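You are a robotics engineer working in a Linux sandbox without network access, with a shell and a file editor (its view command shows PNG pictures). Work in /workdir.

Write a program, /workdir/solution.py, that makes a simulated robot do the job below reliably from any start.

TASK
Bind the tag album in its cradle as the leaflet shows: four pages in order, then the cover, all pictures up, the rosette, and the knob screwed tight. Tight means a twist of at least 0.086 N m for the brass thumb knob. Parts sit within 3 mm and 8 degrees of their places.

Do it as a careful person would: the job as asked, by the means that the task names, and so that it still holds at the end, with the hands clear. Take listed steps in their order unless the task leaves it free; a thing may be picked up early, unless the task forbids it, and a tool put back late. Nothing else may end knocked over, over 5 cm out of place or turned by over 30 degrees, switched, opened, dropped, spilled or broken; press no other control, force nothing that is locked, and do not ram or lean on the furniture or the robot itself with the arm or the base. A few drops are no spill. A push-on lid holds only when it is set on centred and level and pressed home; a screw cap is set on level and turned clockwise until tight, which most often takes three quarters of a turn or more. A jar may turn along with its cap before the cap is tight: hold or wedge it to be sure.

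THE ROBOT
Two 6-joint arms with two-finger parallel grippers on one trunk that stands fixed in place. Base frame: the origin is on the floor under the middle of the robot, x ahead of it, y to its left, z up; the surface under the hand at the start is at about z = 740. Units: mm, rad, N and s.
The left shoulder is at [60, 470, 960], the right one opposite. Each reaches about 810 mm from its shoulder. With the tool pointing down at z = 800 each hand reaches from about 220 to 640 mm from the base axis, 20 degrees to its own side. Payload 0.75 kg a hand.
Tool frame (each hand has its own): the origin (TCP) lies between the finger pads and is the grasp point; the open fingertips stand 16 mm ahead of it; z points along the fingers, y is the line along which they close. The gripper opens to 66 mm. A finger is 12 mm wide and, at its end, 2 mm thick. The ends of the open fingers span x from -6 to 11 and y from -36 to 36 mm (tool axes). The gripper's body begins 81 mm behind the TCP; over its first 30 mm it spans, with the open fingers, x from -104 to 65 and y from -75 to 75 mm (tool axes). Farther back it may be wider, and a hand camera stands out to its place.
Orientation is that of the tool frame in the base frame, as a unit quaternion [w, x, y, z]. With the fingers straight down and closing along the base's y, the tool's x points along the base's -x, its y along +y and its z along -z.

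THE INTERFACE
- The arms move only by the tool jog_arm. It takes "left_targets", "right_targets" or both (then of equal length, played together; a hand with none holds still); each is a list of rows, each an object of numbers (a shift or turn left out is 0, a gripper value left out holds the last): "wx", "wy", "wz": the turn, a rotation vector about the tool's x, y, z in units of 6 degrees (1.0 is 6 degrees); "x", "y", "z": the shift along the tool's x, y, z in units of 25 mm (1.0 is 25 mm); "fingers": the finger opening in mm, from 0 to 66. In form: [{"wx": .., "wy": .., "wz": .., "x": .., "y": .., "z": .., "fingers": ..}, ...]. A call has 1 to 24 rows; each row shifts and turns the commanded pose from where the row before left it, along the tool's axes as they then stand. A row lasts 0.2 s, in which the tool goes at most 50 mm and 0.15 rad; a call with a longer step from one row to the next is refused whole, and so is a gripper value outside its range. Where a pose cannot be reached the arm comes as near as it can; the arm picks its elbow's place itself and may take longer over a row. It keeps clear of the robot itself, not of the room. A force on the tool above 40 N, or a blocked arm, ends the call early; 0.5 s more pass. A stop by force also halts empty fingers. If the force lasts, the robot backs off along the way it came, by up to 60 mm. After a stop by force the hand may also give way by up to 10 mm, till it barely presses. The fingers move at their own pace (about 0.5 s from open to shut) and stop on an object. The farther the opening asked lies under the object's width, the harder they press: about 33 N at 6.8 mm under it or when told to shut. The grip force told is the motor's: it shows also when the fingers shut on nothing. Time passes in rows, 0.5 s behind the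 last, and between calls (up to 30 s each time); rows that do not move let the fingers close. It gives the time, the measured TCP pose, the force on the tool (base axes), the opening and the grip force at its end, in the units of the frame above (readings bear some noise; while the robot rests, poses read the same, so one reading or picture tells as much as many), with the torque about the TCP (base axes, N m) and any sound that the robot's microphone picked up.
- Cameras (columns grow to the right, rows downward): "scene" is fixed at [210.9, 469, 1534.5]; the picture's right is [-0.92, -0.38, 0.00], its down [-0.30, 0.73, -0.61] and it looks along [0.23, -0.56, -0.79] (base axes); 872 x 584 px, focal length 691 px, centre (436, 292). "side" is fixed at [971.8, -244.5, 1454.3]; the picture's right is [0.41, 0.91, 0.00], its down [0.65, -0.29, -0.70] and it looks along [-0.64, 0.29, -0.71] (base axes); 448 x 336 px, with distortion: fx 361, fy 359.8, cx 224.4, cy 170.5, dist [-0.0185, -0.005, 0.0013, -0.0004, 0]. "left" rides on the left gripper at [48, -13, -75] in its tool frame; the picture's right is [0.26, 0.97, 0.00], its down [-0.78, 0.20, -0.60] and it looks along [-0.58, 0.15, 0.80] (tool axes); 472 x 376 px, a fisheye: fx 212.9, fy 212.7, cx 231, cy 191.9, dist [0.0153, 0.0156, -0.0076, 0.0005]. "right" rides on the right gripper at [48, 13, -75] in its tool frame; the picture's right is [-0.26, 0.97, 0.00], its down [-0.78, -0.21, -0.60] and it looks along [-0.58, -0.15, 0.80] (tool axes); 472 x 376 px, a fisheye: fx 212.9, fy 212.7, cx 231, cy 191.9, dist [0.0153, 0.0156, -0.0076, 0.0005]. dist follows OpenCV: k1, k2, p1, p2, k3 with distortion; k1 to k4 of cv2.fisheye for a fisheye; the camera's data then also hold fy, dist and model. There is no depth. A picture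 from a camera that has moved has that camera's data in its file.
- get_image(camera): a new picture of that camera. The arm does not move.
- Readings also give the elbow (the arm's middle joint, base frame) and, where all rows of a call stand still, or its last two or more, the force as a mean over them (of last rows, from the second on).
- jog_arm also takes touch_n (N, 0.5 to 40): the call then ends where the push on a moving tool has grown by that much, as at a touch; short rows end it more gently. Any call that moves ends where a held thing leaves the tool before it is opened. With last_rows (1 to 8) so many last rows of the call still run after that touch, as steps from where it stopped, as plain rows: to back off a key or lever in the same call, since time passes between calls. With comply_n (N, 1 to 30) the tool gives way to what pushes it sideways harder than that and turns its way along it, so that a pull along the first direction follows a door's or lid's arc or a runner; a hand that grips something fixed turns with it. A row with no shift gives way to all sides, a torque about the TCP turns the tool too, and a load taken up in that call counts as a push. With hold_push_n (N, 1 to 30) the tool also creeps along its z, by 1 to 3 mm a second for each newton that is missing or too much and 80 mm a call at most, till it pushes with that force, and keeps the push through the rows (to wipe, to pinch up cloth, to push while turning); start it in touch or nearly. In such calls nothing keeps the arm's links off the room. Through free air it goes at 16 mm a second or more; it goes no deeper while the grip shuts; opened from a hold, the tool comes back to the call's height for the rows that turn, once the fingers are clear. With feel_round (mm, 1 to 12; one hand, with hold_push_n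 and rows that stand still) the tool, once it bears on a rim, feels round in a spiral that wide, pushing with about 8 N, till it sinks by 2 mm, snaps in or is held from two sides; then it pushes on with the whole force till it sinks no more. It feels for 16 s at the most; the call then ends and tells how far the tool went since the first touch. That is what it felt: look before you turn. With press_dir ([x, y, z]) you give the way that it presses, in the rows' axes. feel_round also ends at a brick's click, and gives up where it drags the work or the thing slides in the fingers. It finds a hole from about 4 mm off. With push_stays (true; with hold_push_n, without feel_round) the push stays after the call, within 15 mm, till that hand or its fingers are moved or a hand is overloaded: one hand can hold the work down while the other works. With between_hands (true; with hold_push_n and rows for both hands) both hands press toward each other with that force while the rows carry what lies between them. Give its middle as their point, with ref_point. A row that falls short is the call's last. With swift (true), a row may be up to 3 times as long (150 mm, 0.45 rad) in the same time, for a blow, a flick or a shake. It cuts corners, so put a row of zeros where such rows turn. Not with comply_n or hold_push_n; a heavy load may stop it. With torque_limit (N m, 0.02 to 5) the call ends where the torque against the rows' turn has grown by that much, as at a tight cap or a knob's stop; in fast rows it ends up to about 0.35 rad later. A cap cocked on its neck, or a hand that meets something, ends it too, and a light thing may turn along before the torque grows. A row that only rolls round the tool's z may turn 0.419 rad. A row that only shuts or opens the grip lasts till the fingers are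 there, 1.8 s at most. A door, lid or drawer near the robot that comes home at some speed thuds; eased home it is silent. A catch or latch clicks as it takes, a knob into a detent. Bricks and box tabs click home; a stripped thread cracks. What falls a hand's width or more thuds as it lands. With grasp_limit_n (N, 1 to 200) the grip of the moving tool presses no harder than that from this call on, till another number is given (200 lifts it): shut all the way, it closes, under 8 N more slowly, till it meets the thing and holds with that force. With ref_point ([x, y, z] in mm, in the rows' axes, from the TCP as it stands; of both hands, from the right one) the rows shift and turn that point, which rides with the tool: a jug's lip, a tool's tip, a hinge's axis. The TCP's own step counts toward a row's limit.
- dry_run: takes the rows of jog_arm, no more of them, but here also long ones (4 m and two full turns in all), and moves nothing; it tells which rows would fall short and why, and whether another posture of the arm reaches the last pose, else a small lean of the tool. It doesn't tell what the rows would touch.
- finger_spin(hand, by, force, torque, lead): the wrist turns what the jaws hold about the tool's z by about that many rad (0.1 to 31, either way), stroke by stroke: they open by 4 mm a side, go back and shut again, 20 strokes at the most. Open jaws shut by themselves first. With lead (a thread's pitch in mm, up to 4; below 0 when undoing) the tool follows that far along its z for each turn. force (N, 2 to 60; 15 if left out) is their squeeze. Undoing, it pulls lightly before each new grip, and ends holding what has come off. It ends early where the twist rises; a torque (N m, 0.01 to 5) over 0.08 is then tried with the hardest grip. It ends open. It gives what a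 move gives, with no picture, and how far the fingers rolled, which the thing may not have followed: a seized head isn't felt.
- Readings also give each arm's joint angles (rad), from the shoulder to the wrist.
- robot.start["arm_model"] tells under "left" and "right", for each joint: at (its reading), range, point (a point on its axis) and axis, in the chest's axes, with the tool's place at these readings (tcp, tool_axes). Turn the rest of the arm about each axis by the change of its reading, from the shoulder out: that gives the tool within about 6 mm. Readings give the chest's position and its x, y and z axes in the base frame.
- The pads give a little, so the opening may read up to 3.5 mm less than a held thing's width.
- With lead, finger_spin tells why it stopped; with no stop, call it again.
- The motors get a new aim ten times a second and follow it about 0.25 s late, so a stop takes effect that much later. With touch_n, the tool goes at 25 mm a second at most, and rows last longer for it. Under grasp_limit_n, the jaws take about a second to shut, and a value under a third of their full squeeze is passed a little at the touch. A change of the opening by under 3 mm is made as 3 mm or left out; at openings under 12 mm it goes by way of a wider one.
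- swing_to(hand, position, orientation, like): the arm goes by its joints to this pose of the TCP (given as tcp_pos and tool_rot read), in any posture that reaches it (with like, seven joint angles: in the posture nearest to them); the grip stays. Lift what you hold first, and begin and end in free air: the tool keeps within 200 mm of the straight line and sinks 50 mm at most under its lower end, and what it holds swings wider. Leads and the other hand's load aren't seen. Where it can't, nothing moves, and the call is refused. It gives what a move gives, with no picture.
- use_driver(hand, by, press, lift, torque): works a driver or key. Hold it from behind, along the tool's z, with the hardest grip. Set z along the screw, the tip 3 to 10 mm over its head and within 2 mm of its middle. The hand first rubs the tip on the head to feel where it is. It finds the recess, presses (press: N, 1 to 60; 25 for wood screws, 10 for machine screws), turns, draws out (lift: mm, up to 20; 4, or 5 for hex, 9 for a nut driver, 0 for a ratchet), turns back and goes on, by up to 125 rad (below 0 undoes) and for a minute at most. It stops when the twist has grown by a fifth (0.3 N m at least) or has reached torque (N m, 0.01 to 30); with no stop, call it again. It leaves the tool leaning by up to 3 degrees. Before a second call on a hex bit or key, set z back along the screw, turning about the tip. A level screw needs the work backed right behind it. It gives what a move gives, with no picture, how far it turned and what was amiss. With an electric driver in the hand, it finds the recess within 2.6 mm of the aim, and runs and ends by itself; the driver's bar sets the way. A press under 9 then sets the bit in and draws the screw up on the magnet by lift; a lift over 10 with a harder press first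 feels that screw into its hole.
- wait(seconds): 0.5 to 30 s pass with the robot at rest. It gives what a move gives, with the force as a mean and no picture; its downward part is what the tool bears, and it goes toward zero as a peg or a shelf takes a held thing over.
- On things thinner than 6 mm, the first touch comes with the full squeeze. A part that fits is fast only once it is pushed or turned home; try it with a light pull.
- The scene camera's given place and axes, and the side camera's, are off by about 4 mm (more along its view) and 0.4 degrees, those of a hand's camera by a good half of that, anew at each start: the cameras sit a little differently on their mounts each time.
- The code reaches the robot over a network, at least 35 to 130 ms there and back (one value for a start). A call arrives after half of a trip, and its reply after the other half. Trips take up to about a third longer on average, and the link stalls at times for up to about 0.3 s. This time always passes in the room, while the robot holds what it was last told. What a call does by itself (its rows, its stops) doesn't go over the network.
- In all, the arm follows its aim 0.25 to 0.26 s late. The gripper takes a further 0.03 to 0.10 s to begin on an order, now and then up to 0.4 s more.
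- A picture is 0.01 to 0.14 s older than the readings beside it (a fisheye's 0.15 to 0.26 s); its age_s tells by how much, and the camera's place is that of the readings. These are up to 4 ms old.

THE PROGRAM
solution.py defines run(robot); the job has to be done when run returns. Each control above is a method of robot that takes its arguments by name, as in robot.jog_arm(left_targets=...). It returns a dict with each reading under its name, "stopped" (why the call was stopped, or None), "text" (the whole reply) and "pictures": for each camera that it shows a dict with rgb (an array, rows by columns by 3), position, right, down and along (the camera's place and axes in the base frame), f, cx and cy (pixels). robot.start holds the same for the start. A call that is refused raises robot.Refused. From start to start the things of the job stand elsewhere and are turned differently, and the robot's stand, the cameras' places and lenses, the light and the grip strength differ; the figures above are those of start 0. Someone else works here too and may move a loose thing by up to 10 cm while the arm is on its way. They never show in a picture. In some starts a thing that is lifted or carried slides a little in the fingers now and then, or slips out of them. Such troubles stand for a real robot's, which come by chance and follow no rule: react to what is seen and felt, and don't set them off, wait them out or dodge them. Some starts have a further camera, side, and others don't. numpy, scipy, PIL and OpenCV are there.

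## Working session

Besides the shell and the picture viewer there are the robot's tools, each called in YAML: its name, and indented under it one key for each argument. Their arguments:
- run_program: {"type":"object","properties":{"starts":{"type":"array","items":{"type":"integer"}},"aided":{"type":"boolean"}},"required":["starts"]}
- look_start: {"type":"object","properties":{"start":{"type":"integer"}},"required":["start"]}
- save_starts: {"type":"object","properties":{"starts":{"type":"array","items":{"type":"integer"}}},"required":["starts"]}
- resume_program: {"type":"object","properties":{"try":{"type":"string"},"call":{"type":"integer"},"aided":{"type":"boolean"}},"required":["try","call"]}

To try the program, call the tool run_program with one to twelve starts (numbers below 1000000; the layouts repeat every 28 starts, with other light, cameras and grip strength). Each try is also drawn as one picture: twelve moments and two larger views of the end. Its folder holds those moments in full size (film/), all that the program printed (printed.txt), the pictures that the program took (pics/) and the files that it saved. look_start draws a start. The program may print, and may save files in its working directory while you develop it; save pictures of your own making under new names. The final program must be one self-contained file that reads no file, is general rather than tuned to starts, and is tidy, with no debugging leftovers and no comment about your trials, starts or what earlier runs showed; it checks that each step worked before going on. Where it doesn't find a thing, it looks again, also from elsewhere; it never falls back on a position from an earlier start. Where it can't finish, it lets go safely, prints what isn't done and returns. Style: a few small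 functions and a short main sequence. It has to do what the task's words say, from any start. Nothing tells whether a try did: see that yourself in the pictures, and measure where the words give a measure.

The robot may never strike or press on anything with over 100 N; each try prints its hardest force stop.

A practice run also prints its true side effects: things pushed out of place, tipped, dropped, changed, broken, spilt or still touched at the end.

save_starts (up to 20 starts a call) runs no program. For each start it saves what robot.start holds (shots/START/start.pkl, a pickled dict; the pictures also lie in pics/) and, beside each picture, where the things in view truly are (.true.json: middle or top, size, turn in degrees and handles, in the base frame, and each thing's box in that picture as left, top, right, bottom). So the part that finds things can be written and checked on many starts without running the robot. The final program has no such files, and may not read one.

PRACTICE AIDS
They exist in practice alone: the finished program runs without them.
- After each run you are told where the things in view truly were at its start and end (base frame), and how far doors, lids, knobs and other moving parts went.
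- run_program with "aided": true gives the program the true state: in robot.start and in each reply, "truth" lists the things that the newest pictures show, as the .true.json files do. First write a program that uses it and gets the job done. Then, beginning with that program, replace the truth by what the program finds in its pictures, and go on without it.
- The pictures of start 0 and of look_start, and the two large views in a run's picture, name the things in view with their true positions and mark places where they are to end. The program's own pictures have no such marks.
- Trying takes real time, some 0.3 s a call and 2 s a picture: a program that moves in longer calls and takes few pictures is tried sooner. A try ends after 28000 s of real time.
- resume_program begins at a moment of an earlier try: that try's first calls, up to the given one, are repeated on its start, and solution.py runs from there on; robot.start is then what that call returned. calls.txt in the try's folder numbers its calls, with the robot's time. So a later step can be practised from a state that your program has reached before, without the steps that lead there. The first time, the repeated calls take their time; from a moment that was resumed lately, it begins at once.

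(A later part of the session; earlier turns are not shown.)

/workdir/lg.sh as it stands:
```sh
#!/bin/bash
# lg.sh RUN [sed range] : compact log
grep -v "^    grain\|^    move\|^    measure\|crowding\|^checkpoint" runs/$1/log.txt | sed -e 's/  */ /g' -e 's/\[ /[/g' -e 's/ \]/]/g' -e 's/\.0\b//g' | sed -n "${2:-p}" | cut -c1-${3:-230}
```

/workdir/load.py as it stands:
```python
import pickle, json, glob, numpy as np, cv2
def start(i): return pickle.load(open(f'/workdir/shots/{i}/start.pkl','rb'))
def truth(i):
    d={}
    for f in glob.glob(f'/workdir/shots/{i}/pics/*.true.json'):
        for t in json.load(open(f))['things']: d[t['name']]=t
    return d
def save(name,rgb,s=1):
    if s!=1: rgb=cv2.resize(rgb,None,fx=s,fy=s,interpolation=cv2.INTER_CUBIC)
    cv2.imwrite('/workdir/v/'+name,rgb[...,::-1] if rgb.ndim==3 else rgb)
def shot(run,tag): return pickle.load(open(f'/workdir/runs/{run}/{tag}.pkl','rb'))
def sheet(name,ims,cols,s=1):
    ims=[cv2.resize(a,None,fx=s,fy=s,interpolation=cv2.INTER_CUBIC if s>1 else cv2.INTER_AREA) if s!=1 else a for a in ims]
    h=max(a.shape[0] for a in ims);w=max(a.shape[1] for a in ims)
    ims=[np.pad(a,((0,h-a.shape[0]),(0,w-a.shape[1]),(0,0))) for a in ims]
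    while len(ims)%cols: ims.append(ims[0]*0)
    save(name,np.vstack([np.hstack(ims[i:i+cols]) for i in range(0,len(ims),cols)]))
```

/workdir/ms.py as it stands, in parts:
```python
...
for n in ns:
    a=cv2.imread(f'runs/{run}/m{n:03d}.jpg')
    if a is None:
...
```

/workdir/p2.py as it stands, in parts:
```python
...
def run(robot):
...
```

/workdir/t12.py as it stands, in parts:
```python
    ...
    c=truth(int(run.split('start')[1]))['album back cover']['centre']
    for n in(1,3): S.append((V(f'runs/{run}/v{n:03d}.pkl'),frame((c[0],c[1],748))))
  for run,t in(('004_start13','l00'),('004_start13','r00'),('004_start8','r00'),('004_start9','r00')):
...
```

run_program:
  starts: [17,5,11,0]
  aided: true

```text
start 17: the program crashed; ended at 707 s after 581 calls; force stops 0; side effects: none; picture: runs/020_start17/film.png
truly, at the start (base frame, mm): pink tag page middle [339.0, -155.0, 759.0], turned -90.0 degrees; green tag page middle [514.0, 225.0, 759.0], turned -90.0 degrees; blue tag page middle [474.0, -155.0, 759.0], turned -90.0 degrees; yellow tag page middle [314.0, 225.0, 759.0], turned -90.0 degrees; album front cover middle [414.0, 225.0, 759.0], turned -90.0 degrees; rosette washer middle [344.0, -25.0, 759.0], turned -90.0 degrees; brass thumb knob middle [387.0, 54.0, 753.0], turned 45.0 degrees; album back cover middle [444.0, 35.0, 774.0], turned -90.0 degrees; album project board middle [414.0, 35.0, 762.0], turned -90.0 degrees; album leaflet middle [737.0, -47.0, 873.0], turned -107.0 degrees
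truly, at the end (base frame, mm): pink tag page middle [445.0, 34.0, 764.0], turned -90.0 degrees; green tag page middle [445.0, 34.0, 767.0], turned -90.0 degrees; blue tag page middle [445.0, 34.0, 769.0], turned -90.0 degrees; yellow tag page middle [444.0, 34.0, 772.0], turned -91.0 degrees; album front cover middle [445.0, 34.0, 774.0], turned -90.0 degrees; rosette washer middle [444.0, 78.0, 777.0], turned -45.0 degrees; brass thumb knob middle [388.0, 45.0, 753.0], turned 31.0 degrees; album project board middle [414.0, 35.0, 762.0], turned -90.0 degrees; album back cover middle [445.0, 34.0, 774.0], turned -90.0 degrees; album leaflet middle [737.0, -47.0, 873.0], turned -107.0 degrees
Trouble: stopped in row 5 (left hand): the held thing left the tool; the commanded pose is now the measured one
Trouble: the knob is not where it was expected
Trouble: the knob is not where it was expected
Trouble: the knob is not where it was expected
Trouble: the knob is not where it was expected
Trouble: the knob is not where it was expected
Traceback (most recent call last):
  File "solution.py", line 932, in run
    def run(robot): _run(Counting(robot))
                    ~~~~^^^^^^^^^^^^^^^^^
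  File "solution.py", line 918, in run
    persist(lambda attempt: add(robot, arms, part, attempt), arms)
    ~~~~~~~^^^^^^^^^^^^^^^^^^^^^^^^^^^^^^^^^^^^^^^^^^^^^^^^^^^^^^^
  File "solution.py", line 890, in persist
    return step(attempt)
  File "solution.py", line 918, in <lambda>
    persist(lambda attempt: add(robot, arms, part, attempt), arms)
                            ~~~^^^^^^^^^^^^^^^^^^^^^^^^^^^^
  File "solution.py", line 842, in add
    thread(arm, part, pick(arm, part, turned, grasp))
    ~~~~~~^^^^^^^^^^^^^^^^^^^^^^^^^^^^^^^^^^^^^^^^^^^
  File "solution.py", line 770, in thread
    check()
    ~~~~~^^
  File "solution.py", line 763, in check
    pose = measure(arm.look_at_board(), part, arm.pose @ held, 8)
  File "solution.py", line 318, in measure
    raise Trouble(f"the {part.name} is not where it was expected")
<run_path>.Trouble: the knob is not where it was expected

start 5: the program ran to its end; ended at 952 s after 723 calls; force stops 0; side effects: none; picture: runs/020_start5/film.png
truly, at the start (base frame, mm): pink tag page middle [439.0, -305.0, 759.0], turned -90.0 degrees; green tag page middle [614.0, 75.0, 759.0], turned -90.0 degrees; blue tag page middle [574.0, -305.0, 759.0], turned -90.0 degrees; yellow tag page middle [414.0, 75.0, 759.0], turned -90.0 degrees; album front cover middle [514.0, 75.0, 759.0], turned -90.0 degrees; rosette washer middle [444.0, -175.0, 759.0], turned -90.0 degrees; brass thumb knob middle [454.0, -126.0, 753.0], turned 38.0 degrees; album project board middle [514.0, -115.0, 762.0], turned -90.0 degrees; album back cover middle [544.0, -115.0, 774.0], turned -90.0 degrees
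truly, at the end (base frame, mm): pink tag page middle [545.0, -113.0, 764.0], turned -90.0 degrees; green tag page middle [545.0, -113.0, 767.0], turned -90.0 degrees; blue tag page middle [545.0, -113.0, 769.0], turned -90.0 degrees; yellow tag page middle [545.0, -113.0, 772.0], turned -90.0 degrees; album front cover middle [545.0, -113.0, 774.0], turned -90.0 degrees; rosette washer middle [545.0, -69.0, 777.0], turned -91.0 degrees; brass thumb knob middle [545.0, -69.0, 783.0], turned 1.0 degrees; album project board middle [515.0, -112.0, 762.0], turned -91.0 degrees; album back cover middle [545.0, -113.0, 774.0], turned -91.0 degrees
Trouble: stopped in row 5 (right hand): the held thing left the tool; the commanded pose is now the measured one

start 11: the program ran to its end; ended at 803 s after 619 calls; force stops 0; side effects: none; picture: runs/020_start11/film.png
truly, at the start (base frame, mm): pink tag page middle [439.0, -155.0, 759.0], turned -90.0 degrees; green tag page middle [614.0, 225.0, 759.0], turned -90.0 degrees; blue tag page middle [574.0, -155.0, 759.0], turned -90.0 degrees; yellow tag page middle [414.0, 225.0, 759.0], turned -90.0 degrees; album front cover middle [514.0, 225.0, 759.0], turned -90.0 degrees; rosette washer middle [444.0, -25.0, 759.0], turned -90.0 degrees; brass thumb knob middle [457.0, 42.0, 753.0], turned -164.0 degrees; album project board middle [514.0, 35.0, 762.0], turned -90.0 degrees; album back cover middle [544.0, 35.0, 774.0], turned -90.0 degrees
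truly, at the end (base frame, mm): pink tag page middle [543.0, 31.0, 764.0], turned -91.0 degrees; green tag page middle [543.0, 31.0, 767.0], turned -91.0 degrees; blue tag page middle [543.0, 31.0, 769.0], turned -91.0 degrees; yellow tag page middle [543.0, 32.0, 772.0], turned -91.0 degrees; album front cover middle [543.0, 32.0, 774.0], turned -91.0 degrees; rosette washer middle [543.0, 76.0, 777.0], turned -91.0 degrees; brass thumb knob middle [544.0, 75.0, 783.0], turned -154.0 degrees

start 0: the program crashed; ended at 834 s after 621 calls; force stops 0; side effects: none; picture: runs/020_start0/film.png
truly, at the start (base frame, mm): pink tag page middle [389.0, -205.0, 759.0], turned -90.0 degrees; green tag page middle [564.0, 175.0, 759.0], turned -90.0 degrees; blue tag page middle [524.0, -205.0, 759.0], turned -90.0 degrees; yellow tag page middle [364.0, 175.0, 759.0], turned -90.0 degrees; album front cover middle [464.0, 175.0, 759.0], turned -90.0 degrees; rosette washer middle [394.0, -75.0, 759.0], turned -90.0 degrees; brass thumb knob middle [431.0, 32.0, 753.0], turned -152.0 degrees; album back cover middle [494.0, -15.0, 774.0], turned -90.0 degrees; album project board middle [464.0, -15.0, 762.0], turned -90.0 degrees
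truly, at the end (base frame, mm): pink tag page middle [418.0, 31.0, 764.0], turned -93.0 degrees; green tag page middle [418.0, 31.0, 767.0], turned -93.0 degrees; yellow tag page middle [418.0, 31.0, 772.0], turned -93.0 degrees; album front cover middle [418.0, 31.0, 774.0], turned -93.0 degrees; rosette washer middle [420.0, 74.0, 777.0], turned -92.0 degrees; brass thumb knob middle [420.0, 74.0, 783.0], turned 174.0 degrees; album back cover middle [418.0, 31.0, 774.0], turned -93.0 degrees; album project board middle [388.0, 32.0, 762.0], turned -92.0 degrees; album leaflet middle [776.0, 20.0, 873.0], turned -86.0 degrees
Trouble: the blue page is not where it was expected
Trouble: the knob is not where it was expected
Traceback (most recent call last):
  File "solution.py", line 932, in run
    def run(robot): _run(Counting(robot))
                    ~~~~^^^^^^^^^^^^^^^^^
  File "solution.py", line 922, in run
    on_post(left, KNOB)
    ~~~~~~~^^^^^^^^^^^^
  File "solution.py", line 817, in on_post
    raise Trouble(f"the {part.name} is not on the post")
<run_path>.Trouble: the knob is not on the post
```

```bash
cd /workdir; for s in 5 11 0; do echo == $s; ./lg.sh 020_start$s | grep -A1 "^ slid\|^ pin" | grep -v "^--\|^ find\|^ sink" | sed -e "s/'//g" -e 's/(back cove, /(b /' | awk '/^ T/{sub(/.*project/,""); printf "%s\n",$0; next}{printf "%s",$0}' | cut -c1-170; done; for s in 17 5 11 0; do echo == $s; grep -c MISSED runs/020_start$s/log.txt; ./lg.sh 020_start$s | grep "^=====\|MISSED\|TROUBLE\|!!\|^ seated\|wiggled\|on post" | sed -e 's/seated \[[^]]*\]//' -e 's/===== \([a-z]*\).*/\n\1/' | tr '\n' '~' | sed -e 's/~~/\n/g' -e 's/~/ /g'; echo; done
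```

```text
== 5
 pin 7.70 33.20 slid [101.4 -126. 0.1 -0.1 -0.1 -0.2] hand [-0.3 -0.3 -0.3 -1.4 -0.3 0.8] [-0.3 -0.4 0.1] [14.4, -1.8, -4.6] 7.70 b, [508, -102, 762], -90, 0)
 slid [85.3 -104.3 0.2 -0.1 -0. -0.5] hand [-0.2 -0.2 -0.1 -0.6 -0.2 0.4] [-0.2 -0.2 0.] [10.9, -0.7, -4.2] 7.70 b, [492, -80, 762], -90, 0)
 slid [67.8 -80.4 0.3 -0.1 -0. -0.8] hand [-0.1 -0.2 -0. -0.6 -0.1 0.4] [-0.2 -0.1 -0.] [8.7, -2.5, -3.3] 7.70 b, [475, -56, 762], -91, 0)
 slid [48.8 -57. 0.1 -0.1 -0. -1.1] hand [-0. -0.2 0. -0.3 0.2 0.1] [-0.2 -0. -0.1] [10.5, -2.2, -2.5] 7.70 b, [456, -32, 762], -91, 0)
 slid [36.2 -40. -0.1 -0.2 -0. -1.3] hand [0.1 -0.2 0.5 -0.6 0.1 0.] [-0.2 0.4 -0.4] [1.4, -8, 7] 7.70 b, [443, -15, 762], -91, 0)
 slid [23.2 -26.1 -0.1 -0.2 -0. -1.6] hand [0.2 -0.2 0.9 -0.2 -0.3 0.1] [-0.2 0.7 -0.6] [-1.7, -17, 10.9] 7.70 b, [430, 0, 762], -91, 0)
 slid [2. -1.8 -0.3 -0.2 -0. -2.1] hand [0.4 -0.2 2. -0.3 0.1 -0.1] [-0.2 1.5 -1.4] [0.5, -13.4, 10.2] 7.70 b, [410, 24, 762], -92, 0)
 pin 7.40 32.70 slid [-112.5 126.5 0.3 -0.2 -0.1 -3.] hand [0.1 -0.1 0.3 1.5 0.5 -0.9] [-0.1 0.3 -0.2] [-7.3, 7.3, 4.9] 7.40 b, [402, 15, 762], -93, 0)
 slid [-95.2 106. 0.3 -0.2 -0.1 -2.9] hand [0.1 -0.2 0.2 0.7 0.4 -0.9] [-0.2 0.2 -0.2] [4.8, 15.4, -2.7] 7.70 b, [419, -5, 762], -93, 0)
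 slid [-77.1 85.7 0.2 -0.2 -0. -2.7] hand [0. -0.3 0.2 0.2 -0.1 -0.2] [-0.3 0.2 -0.2] [-15.6, -1, 6.8] 7.70 b, [437, -26, 762], -92, 0)
 slid [-58.8 67.2 0.1 -0.1 -0.1 -2.2] hand [-0.1 -0.3 0.2 0.3 0.1 -0.1] [-0.3 0. -0.2] [-16.2, -1.2, 8] 7.70 b, [455, -45, 762], -92, 0)
 slid [-40.5 46.5 0.3 -0.2 -0.1 -1.9] hand [-0.2 -0.3 0.2 0.1 0.3 -0.1] [-0.3 -0.1 -0.3] [-17.2, -0.1, 6.7] 7.70 b, [473, -66, 762], -92, 0)
 slid [-22.1 27.2 0. -0.1 -0. -1.6] hand [-0.5 -0.2 0.2 0.1 0.6 -0.1] [-0.2 -0.3 -0.4] [-15.5, 2.6, 10.3] 7.70 b, [491, -86, 762], -91, 0)
 slid [-12.1 17.3 0.1 -0.1 -0. -1.4] hand [-0.5 -0.2 0.2 0.1 0.4 -0.2] [-0.2 -0.3 -0.4] [-20.1, 2.5, 9.9] 7.70 b, [501, -96, 762], -91, 0)
 slid [1.7 1.7 0.4 -0.1 -0.1 -1.3] hand [-0.6 -0.3 0.3 0.1 0.4 0.1] [-0.3 -0.4 -0.6] [-17.8, 3.8, 10.9] 7.70 b, [515, -112, 762], -91, 0)
== 11
 pin 7.70 32.60 slid [91.8 0.1 -0.1 -0. -0. -0.5] hand [-1.8 0.4 2.4 1. 0.1 -0.7] [-0.4 0.1 -3.] [13.6, -6.2, -8.6] 7.70 b, [495, 43, 762], -91, 0)
 slid [67.1 3.6 0.1 0. -0.1 -1.5] hand [-1.8 0.4 2.3 0.8 -0.1 -0.5] [-0.4 0.1 -2.9] [19.7, -11.1, -9.2] 7.50 b, [470, 46, 762], -91, 0)
 slid [35.9 3.3 0. 0.1 -0.1 -2.8] hand [-1.7 0.3 2.2 0.2 0. -0.] [-0.3 0.1 -2.8] [17.9, -10.8, -9.3] 7.50 b, [439, 46, 762], -93, 0)
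 slid [3.2 -1.5 -0. 0.1 -0.1 -4.5] hand [-1.7 0.3 2.2 0.2 -0.2 0.1] [-0.3 0.1 -2.7] [16, -9.2, -10.6] 7.50 b, [406, 42, 762], -94, 0)
 pin 7.50 33.30 slid [-92. -1.9 -0.3 -0. 0.1 -3.9] hand [0.5 0.2 -0.2 -1. -0.2 1.] [-0.2 -0.3 0.4] [-19.6, 13.6, 7.1] 7.50 b, [422, 33, 762], -94, 0)
 slid [-67.7 -8. -0.2 -0. 0.1 -3.6] hand [0.3 0.1 -0.1 -0.6 0.3 0.8] [-0.1 -0.2 0.3] [-21.2, 11.3, 9.6] 7.50 b, [446, 27, 762], -94, 0)
 slid [-48.6 -9.9 -0.1 -0. 0. -2.7] hand [0.3 0.3 -0.1 -0.5 0.3 0.4] [-0.3 -0.2 0.2] [-22.6, 11, 8.1] 7.50 b, [466, 25, 762], -93, 0)
 slid [-27. -10. -0.3 -0.1 0.1 -1.8] hand [0.3 0.2 0. -0.2 0.5 0.1] [-0.2 -0.2 0.1] [-16.7, 5.6, 8.6] 7.50 b, [487, 25, 762], -92, 0)
 slid [-2.4 -3.6 -0.1 -0.1 0.1 -0.8] hand [0.3 0.2 0.1 -0.1 0.2 -0.1] [-0.2 -0.3 0.1] [-24.5, 9.3, 6.9] 7.50 b, [512, 31, 762], -91, 0)
 slid [-2.1 -3.7 -0.2 -0.1 0.1 -0.8] hand [0.3 0.2 0.1 -0.1 0.2 0.] [-0.2 -0.3 0.1] [-24.1, 7.8, 10.5] 7.50 b, [512, 31, 762], -91, 0)
 slid [-1.9 -3.6 -0.2 -0.1 0.1 -0.7] hand [0.3 0.2 0.1 -0.2 0.4 0.2] [-0.2 -0.3 0.1] [-13.7, -1.2, 9.3] 7.50 b, [512, 31, 762], -91, 0)
== 0
 pin 7.70 32.90 slid [63.4 -44.2 0.1 0. -0. -0.6] hand [-0.7 -0.4 0.4 -1.5 0.2 1.3] [-0.4 -0.4 -0.7] [15, 3.1, -5.6] 7.70 b, [452, -8, 762], -90, 0)
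 slid [47.8 -31.9 0.1 0. -0.1 -0.8] hand [-0.6 -0.3 0.4 -0.7 0.1 0.4] [-0.3 -0.3 -0.7] [16.4, 5.4, -5.2] 7.70 b, [436, 4, 762], -91, 0)
 slid [28.5 -19.9 -0.1 -0. -0.1 -1.4] hand [-0.5 -0.2 0.5 -0.5 -0.3 0.1] [-0.2 -0.2 -0.7] [14.2, 2.5, -4.2] 7.70 b, [416, 16, 762], -91, 0)
 slid [3.2 -2.4 -0.5 -0.1 -0. -2.2] hand [-0.5 -0.2 0.6 -0.3 -0.1 0.] [-0.2 -0.1 -0.7] [15.1, 5, -5] 7.70 b, [391, 33, 762], -92, 0)
== 17
0
 pink   hole [0.1 -0.1 -0.4] tail [-0.5 -0.1 -0.7]
green !! STOP stopped in row 5 (left hand): the held thing left the tool; the commanded pose is now the measured one TROUBLE stopped in row 5 (left hand): the held thing left the tool; the commanded pose is now the measured one   hole [0.1 0.4 -0.3] tail [0.4 0.4 -0.1]
blue   hole [-0. 0.2 -0.4] tail [0.5 0.2 -0.6]
yellow   hole [-0.9 -0.1 5.2] tail [-0.5 0. 1.1]  wiggled [2.1 -0.3 2.2] [-3.2, 2.1, 3.1]   hole [0.1 0.1 -0.4] tail [-0.6 0.1 -0.3]
front   hole [-0.7 -0. -0.5] tail [0.1 -0. -0.5]  wiggled [3.2 -2.6 2.1] [-6.1, 4.2, 8.5]   hole [-0.5 -0.2 -0.9] tail [0.3 -0.2 -0.5]
rosette  on post [-0.9 -0.9 -0.2 -0. -0. 0.6]
knob TROUBLE the knob is not where it was expected TROUBLE the knob is not where it was expected TROUBLE the knob is not where it was expected TROUBLE the knob is not where it was expected TROUBLE the knob is not where it was expected 
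== 5
1
 pink   hole [-1. -1.3 -0.6] tail [-0.4 -1.3 -0.9]  wiggled [2.7 3.5 1.3] [17.5, 21.2, 7.7]   hole [-0.7 -0.9 -0.6] tail [-0.4 -0.9 -1.]
green   hole [-0.8 0.7 -0.5] tail [-0.6 0.7 0.5]
blue !! STOP stopped in row 5 (right hand): the held thing left the tool; the commanded pose is now the measured one TROUBLE stopped in row 5 (right hand): the held thing left the tool; the commanded pose is now the measured one   hole [0.3 -0.2 -0.5] tail [-0.2 -0.2 -0.9]
yellow   hole [-0.5 1.1 5.2] tail [0.1 1.3 1.3]  wiggled [1.7 -2.8 2.6] [-7.6, 6.3, 7]   hole [-0.1 0.7 -0.9] tail [0.3 0.7 -0.5]
front   hole [0.3 0.1 2.1] tail [0.1 0.1 1.1]  wiggled [1.6 -1.2 5.8] [-6.1, 4.8, 6.5]   hole [-0.2 0.2 -1.3] tail [0.1 0.2 0.]
rosette  MISSED  on post [-0.7 0.7 0.6 0.2 -0.1 1.]
knob  on post [-0. 0. 4.3 0.2 -0. 0.]  on post [1.9 -0.7 1.8 0.3 -0.1 29.8] 
== 11
0
 pink   hole [-0.7 -0.5 -0.7] tail [-0.6 -0.5 -0.7]
green   hole [-0.7 0. -0.2] tail [-0.4 0. -0.5]
blue   hole [-0.5 -0. -0.8] tail [0.4 -0. -0.6]
yellow   hole [-0.5 0.9 5.1] tail [-0.5 1.1 1.]  wiggled [2.7 -2.5 1.4] [-7.1, 5.4, 10.1]   hole [0.4 0.6 -0.3] tail [0. 0.6 -0.4]
front   hole [-0.6 0.6 -0.8] tail [-0.5 0.6 -0.2]  wiggled [3.1 -1.8 1.7] [-1.9, 2, 7.7]   hole [-0.2 0.1 -0.6] tail [-0.1 0.1 -0.3]
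rosette  on post [0.2 -0.2 0.2 0.1 0. 0.8]
knob  on post [-0.8 -0. 4.6 -0.1 0. -14.9]  on post [0.8 -0.1 0.3 0. -0.5 0.] 
== 0
0
 pink   hole [-0.2 -0.2 -0.9] tail [-0. -0.2 -0.6]
green   hole [0.4 -0.3 -0.3] tail [-0.2 -0.3 -0.1]
blue TROUBLE the blue page is not where it was expected   hole [-0.5 -0. -0.7] tail [-0.5 -0. -0.6]
yellow   hole [0.4 -0.2 -0.2] tail [-0.4 -0.2 -0.5]
front   hole [0.5 0.1 -0.6] tail [-0.2 0.1 -0.2]  wiggled [1.9 -1.8 1.3] [-4.7, 3.4, 7.7]   hole [0.6 -0.1 -0.5] tail [-0.4 -0. -0.5]
rosette  on post [-1.7 0.3 0.5 0.1 0. -0.2]
knob TROUBLE the knob is not where it was expected  on post [0.2 -0.3 6.5 0.1 0.2 -0.]  on post [2.6 -0.9 2.1 0.2 0.3 -29.9] 
```

```bash
cd /workdir; f(){ grep -v "^    move\|crowding\|^checkpoint" runs/$1/log.txt | sed -e 's/  */ /g' -e 's/\[ /[/g' -e 's/ \]/]/g' -e 's/\.0\b//g' | grep -B$3 -A$4 -m${5:-1} "$2" | cut -c1-170; echo; }; f 020_start17 "STOP" 7 6; f 020_start5 "STOP" 7 6; f 020_start0 "TROUBLE" 5 4 2;  f 020_start17 "TROUBLE the knob" 12 2 2
```

```text
===== green page 19.00
 find green page scene 0.73 [64. 190. 12. -0. 0. -0.]
 measure green page v12 first 1.00 best 1.00 colour 0.73 [0.2 0.6 1.2 -0. 0. -0.1]
 measure green page v13 first 1.00 best 1.00 colour 0.76 [-0.4 0.2 0.3 0.1 -0. -0.]
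 sink | [0.9 -0.4 12.5] [-1.5 0.7 6.7] [-1.1 0.9 3.1] [0.5 0.7 0.7] lag 0.67
 at [0.5 0.7 0.7] depth -6.09
 grip 53.00 15.80 [1.7 0.1 0.6]
!! STOP stopped in row 5 (left hand): the held thing left the tool; the commanded pose is now the measured one
TROUBLE stopped in row 5 (left hand): the held thing left the tool; the commanded pose is now the measured one
 find green page side 0.67 [60. 176. 12. 0. 0. 174.]
 measure green page v14 first 1.00 best 1.00 colour 0.73 [0. 1.8 1.1 0.1 -0.2 0.5]
 measure green page v15 first 1.00 best 1.00 colour 0.75 [-0.6 0.4 0.6 0. 0.2 0.]
 sink | [0. -0.4 13.4] [-1.4 0.3 7.2] [-0.5 0.9 3.8] [1.8 0.4 1.8] [0.1 0. -1.1] lag 0.56
 at [0. 0. -1.1] depth -6.36

===== blue page 218.30
 find blue page scene 0.76 [28. -184. 12. -0. -0. -0.]
 measure blue page v31 first 1.00 best 1.00 colour 0.60 [0.2 -0.4 0. 0.3 -0.1 -2.5]
 measure blue page v32 first 1.00 best 1.00 colour 0.58 [0.3 -0.4 0.2 -0. 0.2 -0.1]
 sink | [1.1 -0.2 12.3] [-0.4 -1.3 7.6] [-0.5 -0.3 3.7] [-0.9 -0.2 0.7] lag 0.51
 at [-0.8 -0.2 0.7] depth -4.91
 grip 53.10 15.60 [-0.3 0.5 0.4]
!! STOP stopped in row 5 (right hand): the held thing left the tool; the commanded pose is now the measured one
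TROUBLE stopped in row 5 (right hand): the held thing left the tool; the commanded pose is now the measured one
 sink | [0.2 -0. 13.6] [-0.9 -0.9 7.3] [-1.3 -0.5 5.5] [1.8 1.7 5.3] lag 8.06
 find blue page side 0.22 [94. -330. 12. -0. 0. 150.]
 find blue page left 0.45 [24. -188. 12. 0. -0. -180.]
 find blue page right 0.74 [20. -194. 12. -0. -0. -0.]
 measure blue page v35 first 1.00 best 1.00 colour 0.62 [1.8 -1.2 0.2 0.2 0.1 2.9]

 seated [0. -0.3 -0.2 -0.2 -0.2 -0.4] hole [0.4 -0.3 -0.3] tail [-0.2 -0.3 -0.1]
 T ('tag page', [417, 31, 767], -93, 0) ('back cove', [417, 31, 774], -92, 0)
===== blue page 179.00
 find blue page scene 0.69 [42. -190. 12. 0. 0. 0.]
 measure blue page v27 first 0.46 best 0.47 colour 0.30 [-1.4 6.4 0.7 0.6 0.9 -2.7]
TROUBLE the blue page is not where it was expected
 find blue page side 0.57 [38. -182. 12. 0. 0. 12.]
 find blue page left 0.46 [32. -192. 12. -0. 0. -180.]
 find blue page right 0.54 [32. -188. 12. 0. 0. 0.]
 find blue page left 0.23 [-184. 178. 12. 0. 0. 0.]
--
 mouth [-0.5 0.2 43.6] [0.4 0.2 -15.3]
 centred 2 [0.3 -0.1 2.2]
 sink [0. -0.5 8.3] [-0.3 -0.2 6.5] [-0.1 -0. 5.7] [-0.2 0.1 2.7] [-0.3 0.7 0.9] lag 2.63
 grain v69 tiles 184 miss 0.08 [0. 0. -0. -0. 0.1 -0.]
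 measure knob v69 first 0.77 best 0.77 colour 0.35 [0. 0.1 -0. -0. -0. 0.]
TROUBLE the knob is not where it was expected
 sink | [-0.1 -0.3 11.2] [-0.3 -0.3 6.7] [-0.3 -0.4 2.2] [-0.7 -0.2 0.9] lag 1.85
 find knob side 0.61 [-62. 52. 12. 0. 0. 0.]
 grain v70 tiles 216 miss 0.05 [0.3 -0.5 0.5 0. -0.1 0.]
 measure knob v70 first 1.00 best 1.00 colour 0.84 [-0.3 0.4 -0. -0. -0. 0.]

 measure knob v55 first 1.00 best 1.00 colour 0.42 [2.4 -1.8 -0. -0. -0. 0.]
 grain v56 tiles 215 miss 0.05 [0. 0.6 0. 0.1 -0.1 0.1]
 measure knob v56 first 1.00 best 1.00 colour 0.65 [0.8 1. -0. -0. 0. 0.]
 crossing [-56.8 19.3 11.3]
 grain v57 tiles 143 miss 0.07 [-0.1 -2.5 0.1 -0.8 0.8 -0.1]
 measure knob v57 first 0.93 best 0.93 colour 0.79 [0.1 -0. -0. -0. -0. -0.]
 sink | [0.4 0.6 8.7] [-0.1 0.9 4.9] [-0.3 1.2 1.3] [-0.3 -1.3 0.9] lag 0.90
 at [-0.4 -1.3 1.] depth -2.61
 grip 17.70 15.50 [-0.4 -1.5 -0.5]
 measure knob v58 first 1.00 best 1.00 colour 0.58 [1.3 0.1 -0. -0. 0. 0.]
 grain v59 tiles 163 miss 0.03 [-0.4 1.8 0.2 0.5 -0.7 0.1]
 measure knob v59 first 0.73 best 0.80 colour 0.28 [-0.1 -0.3 -0. -0. -0. -14.9]
TROUBLE the knob is not where it was expected
 sink | [1. -0.2 14.] [-0.9 0.6 6.3] [0.7 -1.2 4.1] [0.2 -0.8 1.8] [0.2 -0.8 1.8] [0.1 -0.8 0.6] lag 7.13
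 find knob side 0.44 [-63. 8. 12. 0. 0. 0.]
--
 measure knob v63 first 1.00 best 1.00 colour 0.39 [2.1 -1.3 -0. -0. -0. 0.]
 grain v64 tiles 213 miss 0.05 [0.2 0.5 0.1 0.1 -0.1 -0.]
 measure knob v64 first 0.93 best 0.93 colour 0.70 [1.9 0.9 -0. -0. -0. 0.]
 crossing [-57. 16.7 11.2]
 grain v65 tiles 160 miss 0.07 [-0. -2.2 0.2 -0.7 0.7 -0.1]
 measure knob v65 first 1.00 best 1.00 colour 0.77 [0.1 -0.1 -0. -0. -0. 0.]
 sink | [-1.8 1.6 8.5] [-1.8 0.5 5.8] [-0.7 -0.6 1.7] [0.3 -1.5 -0.2] lag 0
 at [0.2 -1.5 -0.1] depth -2.52
 grip 17.40 16.50 [-0.1 -1.1 -1.5]
 measure knob v66 first 0.79 best 0.90 colour 0.58 [1. 0.4 -0. -0.1 -0. -14.9]
 grain v67 tiles 185 miss 0.04 [-0.8 2.1 -0. 0.6 -0.6 0.]
 measure knob v67 first 0.90 best 0.90 colour 0.27 [-0.2 -0.4 -0. -0. -0. 0.]
TROUBLE the knob is not where it was expected
 sink | [0.1 0.3 10.] [1.2 -0.6 7.1] [1.3 -1. 2.6] [0.1 -0.1 0.] lag 2.63
 find knob left 0.30 [37. -159. 12. -0. 0. 0.]
```

```bash
cd /workdir; cat > ms2.py <<'E'
import sys,cv2,numpy as np,pickle
from load import sheet
# ms2.py scale cols RUN:n[:x0,y0,x1,y1] ...   (box in the 3x picture)
s=float(sys.argv[1]); cols=int(sys.argv[2]); ims=[]; box=(300,50,1100,1050)
for arg in sys.argv[3:]:
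    p=arg.split(':'); run,n=p[0],int(p[1])
    if len(p)>2: box=eval(p[2])
    import os
    f=f'runs/{run}/m{n:03d}.jpg'
    a=cv2.imread(f) if os.path.exists(f) else cv2.resize(pickle.load(open(f'runs/{run}/v{n:03d}.pkl','rb'))['pic']['rgb'][...,::-1],None,fx=3,fy=3,interpolation=cv2.INTER_CUBIC)
    a=np.ascontiguousarray(a[box[1]:box[3],box[0]:box[2],::-1]); cv2.putText(a,run[9:]+':'+str(n),(10,int(22/s)),0,.6/s,(255,0,255),max(1,int(1.5/s))); ims.append(a)
sheet('a.png',ims,min(cols,len(ims)),s)
E
python3 ms2.py 0.6 5 020_start17:55:450,250,950,750 020_start17:57 020_start17:58 020_start17:59 020_start17:67 020_start0:69 020_start0:27 020_start5:$(ls runs/020_start5/m*.jpg | tail -1 | sed 's/.*m0*//;s/.jpg//') 020_start0:$(ls runs/020_start0/m*.jpg | tail -1 | sed 's/.*m0*//;s/.jpg//') 020_start0:$(ls runs/020_start0/m*.jpg | tail -2 | head -1| sed 's/.*m0*//;s/.jpg//')
```

```text
(no output)
```

View /workdir/v/a.png

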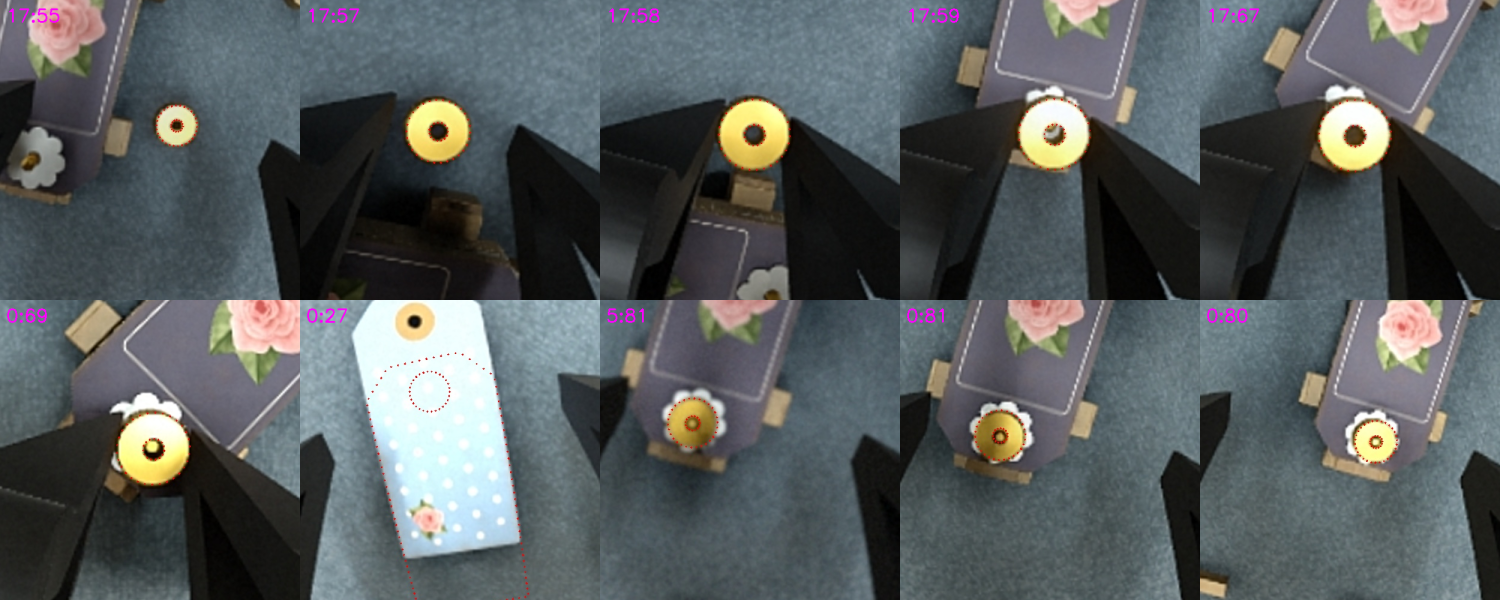

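```bash
cd /workdir; f(){ grep -v "^    move\|crowding\|^checkpoint" runs/$1/log.txt | sed -e 's/  */ /g' -e 's/\[ /[/g' -e 's/ \]/]/g' -e 's/\.0\b//g' -e "s/'//g"; }; for s in 0 5 11; do f 020_start$s | sed -n '/arrived/,$p' | grep -v "^ slid\|^ pin\|project b" | awk '/^ T/{match($0,/thumb kno, [^)]*/); a=substr($0,RSTART+11,RLENGTH-11); match($0,/back cove, [^)]*/); printf " K %s B %s\n",a,substr($0,RSTART+11,RLENGTH-11); next} /^ stroke/{printf "%s",$0; next} {print}' | grep -v "0.04 False turn 2.99.* 78[5-9]\]" | sed -n '1,/on post/p' | cut -c1-150; echo; done; cat t18.py
```

```text
 arrived [-0.9 0.9 32.6]
 stroke 0.13 0.04 False turn 2.99 [0.6 0.1 33.] 17.90 22.60 K [420, 75, 784], 112, 0 B [417, 31, 774], -93, 0
 stroke 0.13 0.04 False turn 2.99 [0.3 -0.8 33.5] 18.00 19.10 K [420, 75, 783], -58, 0 B [417, 31, 774], -93, 0
 stroke 0.13 0.04 True turn 2.18 [1.1 -0.9 34.1] 17.30 20.60 K [420, 75, 783], -175, 0 B [418, 31, 775], -93, 0
 stroke 0.01 0.16 False turn 0.18 [1.4 1. 35.6] 17.70 32.90 K [420, 74, 783], 175, 0 B [418, 31, 774], -93, 0
 stroke 0.01 0.10 True turn 0.01 [1.7 1.6 36.] 17.30 33.00 K [420, 74, 783], 174, 0 B [418, 30, 774], -93, 0
 grain v80 tiles 293 miss 0.04 [1.6 0. 0.9 0.3 0.2 -0.1]
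 measure knob v80 first 0.64 best 0.67 colour 0.44 [-0.3 -1.4 -0. -0. -0. -14.9]
 grain v81 tiles 249 miss 0.04 [0.2 -0.2 -0.1 -0. 0. 0.]
 measure knob v81 first 0.38 best 0.56 colour 0.62 [0.1 -1.6 0. 0. 0. -14.9]
 crossing [0.6 43.4 42.]
 on post [2.6 -0.9 2.1 0.2 0.3 -29.9]

 arrived [-0. 0.2 32.5]
 stroke 0.13 0.04 False turn 2.99 [0.4 -0.6 34.1] 17.90 22.60 K [431, 66, 784], 125, 0 B [428, 22, 774], -94, 0
 stroke 0.13 0.04 False turn 2.99 [0.9 -0.2 34.7] 17.30 21.70 K [431, 66, 784], -42, 0 B [428, 22, 774], -94, 0
 stroke 0.13 0.04 False turn 2.99 [0.8 -0.8 33.5] 17.30 21.00 K [431, 66, 783], 140, 0 B [428, 22, 774], -94, 0
 stroke 0.13 0.04 True turn 2.78 [0.5 -1. 33.1] 17.60 18.90 K [431, 66, 783], 4, 0 B [428, 22, 774], -93, 0
 stroke 0.01 0.16 False turn 0.18 [3.5 2.4 35.8] 17.60 33.00 K [431, 66, 784], 2, 1 B [428, 22, 775], -94, 1
 stroke 0.01 0.10 False turn 0.18 [4.1 1.4 35.7] 17.60 32.60 K [432, 65, 784], 1, 1 B [429, 21, 775], -94, 1
 stroke 0.13 0.04 True turn 0.36 [3.5 0.8 34.8] 17.60 17.80 K [432, 65, 783], 0, 0 B [429, 21, 774], -94, 0
 stroke 0.01 0.16 False turn 0.18 [3.1 1.2 35.6] 17.90 33.00 K [432, 65, 784], -2, 0 B [429, 21, 775], -94, 0
 stroke 0.01 0.10 True turn 0.01 [2.8 1.7 36.] 17.60 32.60 K [432, 65, 783], -2, 0 B [429, 21, 775], -94, 0
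 grain v80 tiles 227 miss 0.12 [1.7 -0.3 0. 0.3 0. 0.]
 measure knob v80 first 0.62 best 0.64 colour 0.61 [-0.5 -0.2 -0. 0. 0. 14.9]
 grain v81 tiles 218 miss 0.11 [-0.3 0. -0. 0. -0. -0.]
 measure knob v81 first 0.56 best 0.62 colour 0.63 [-0.1 -0.1 0. 0. -0. 14.9]
 crossing [0.4 43.8 42.4]
 on post [1.9 -0.7 1.8 0.3 -0.1 29.8]

 arrived [-1.3 0.2 32.4]
 stroke 0.13 0.04 False turn 2.99 [1.1 -0.7 33.8] 17.90 21.40 K [440, 83, 784], -54, 0 B [435, 40, 774], -96, 0
 stroke 0.13 0.04 False turn 2.99 [1.1 -1.1 34.4] 17.40 21.90 K [439, 83, 784], 136, 0 B [435, 39, 774], -96, 0
 stroke 0.13 0.04 False turn 2.99 [1. -0.7 34.5] 17.60 21.80 K [440, 83, 783], -35, 0 B [435, 40, 774], -96, 0
 stroke 0.13 0.04 True turn 2.09 [1.8 -1. 34.3] 17.90 20.00 K [439, 83, 783], -148, 0 B [435, 39, 774], -95, 0
 stroke 0.01 0.16 False turn 0.18 [0.7 1.6 34.5] 17.80 32.70 K [438, 84, 784], -156, 1 B [435, 40, 776], -95, 1
 stroke 0.01 0.10 True turn 0.02 [0.9 1. 35.] 17.30 32.70 K [439, 83, 783], -157, 0 B [435, 40, 775], -95, 0
 grain v69 tiles 291 miss 0.03 [1. 0.2 -0.1 -0. -0.5 -0.]
 measure knob v69 first 0.49 best 0.53 colour 0.58 [-0.7 -0.2 0. -0. -0. -14.9]
 grain v70 tiles 247 miss 0.03 [0.1 -0. -0.1 0. 0. 0.]
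 measure knob v70 first 0.73 best 0.76 colour 0.69 [-0.2 -0.2 0. 0. -0. 14.9]
 crossing [0.1 43.8 41.3]
 on post [0.8 -0.1 0.3 0. -0.5 0.]

import numpy as np,sys,time
from p1 import *
from load import start,truth
np.set_printoptions(precision=2,suppress=True,linewidth=200)
H={'pink page':(-105,-190),'green page':(70,190),'blue page':(30,-190),'yellow page':(-130,190),'front cover':(-30,190),'rosette':(-100,-60),'back cover':(0,0)}
R={}
t0=time.time()
for i in range(20):
    s=start(i); t=truth(i); c=np.array(t['album back cover']['centre'][:2]); H['knob']=t['brass thumb knob']['centre'][:2]-c
    for cam in('scene','side'):
        v=View(s['pictures'][cam])
        for p in [BACK]+PARTS:
            sc,P=spot(v,p,frame((494,-40,MAT_Z+15)),(110,150),18) if p is BACK else spot(v,p,frame((c[0]-50,c[1],MAT_Z+12)),(170,340),18 if i>3 else 180)
            e=norm(P[:2,3]-c-H[p.name]); a=np.degrees(rotvec(P[:3,:3])[2])
            R.setdefault(p.name,[]).append((sc,e,a,i,cam=='side'))
print(time.time()-t0)
for n,r in R.items():
    r=np.array(r); ok=(r[:,1]<22)&(abs(r[:,2])<10); print(n.ljust(12),ok.sum(),'good',np.percentile(r[ok,0],[0,10,25,50,100]),'err',np.percentile(r[ok,1],[50,100]),'ang',abs(r[ok,2]).max(),'bad',[f'{x[0]:.2f}@{x[3]:.0f}/{x[4]:.0f}' for x in r[~ok]],r[~ok,1:3].round().tolist())
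```

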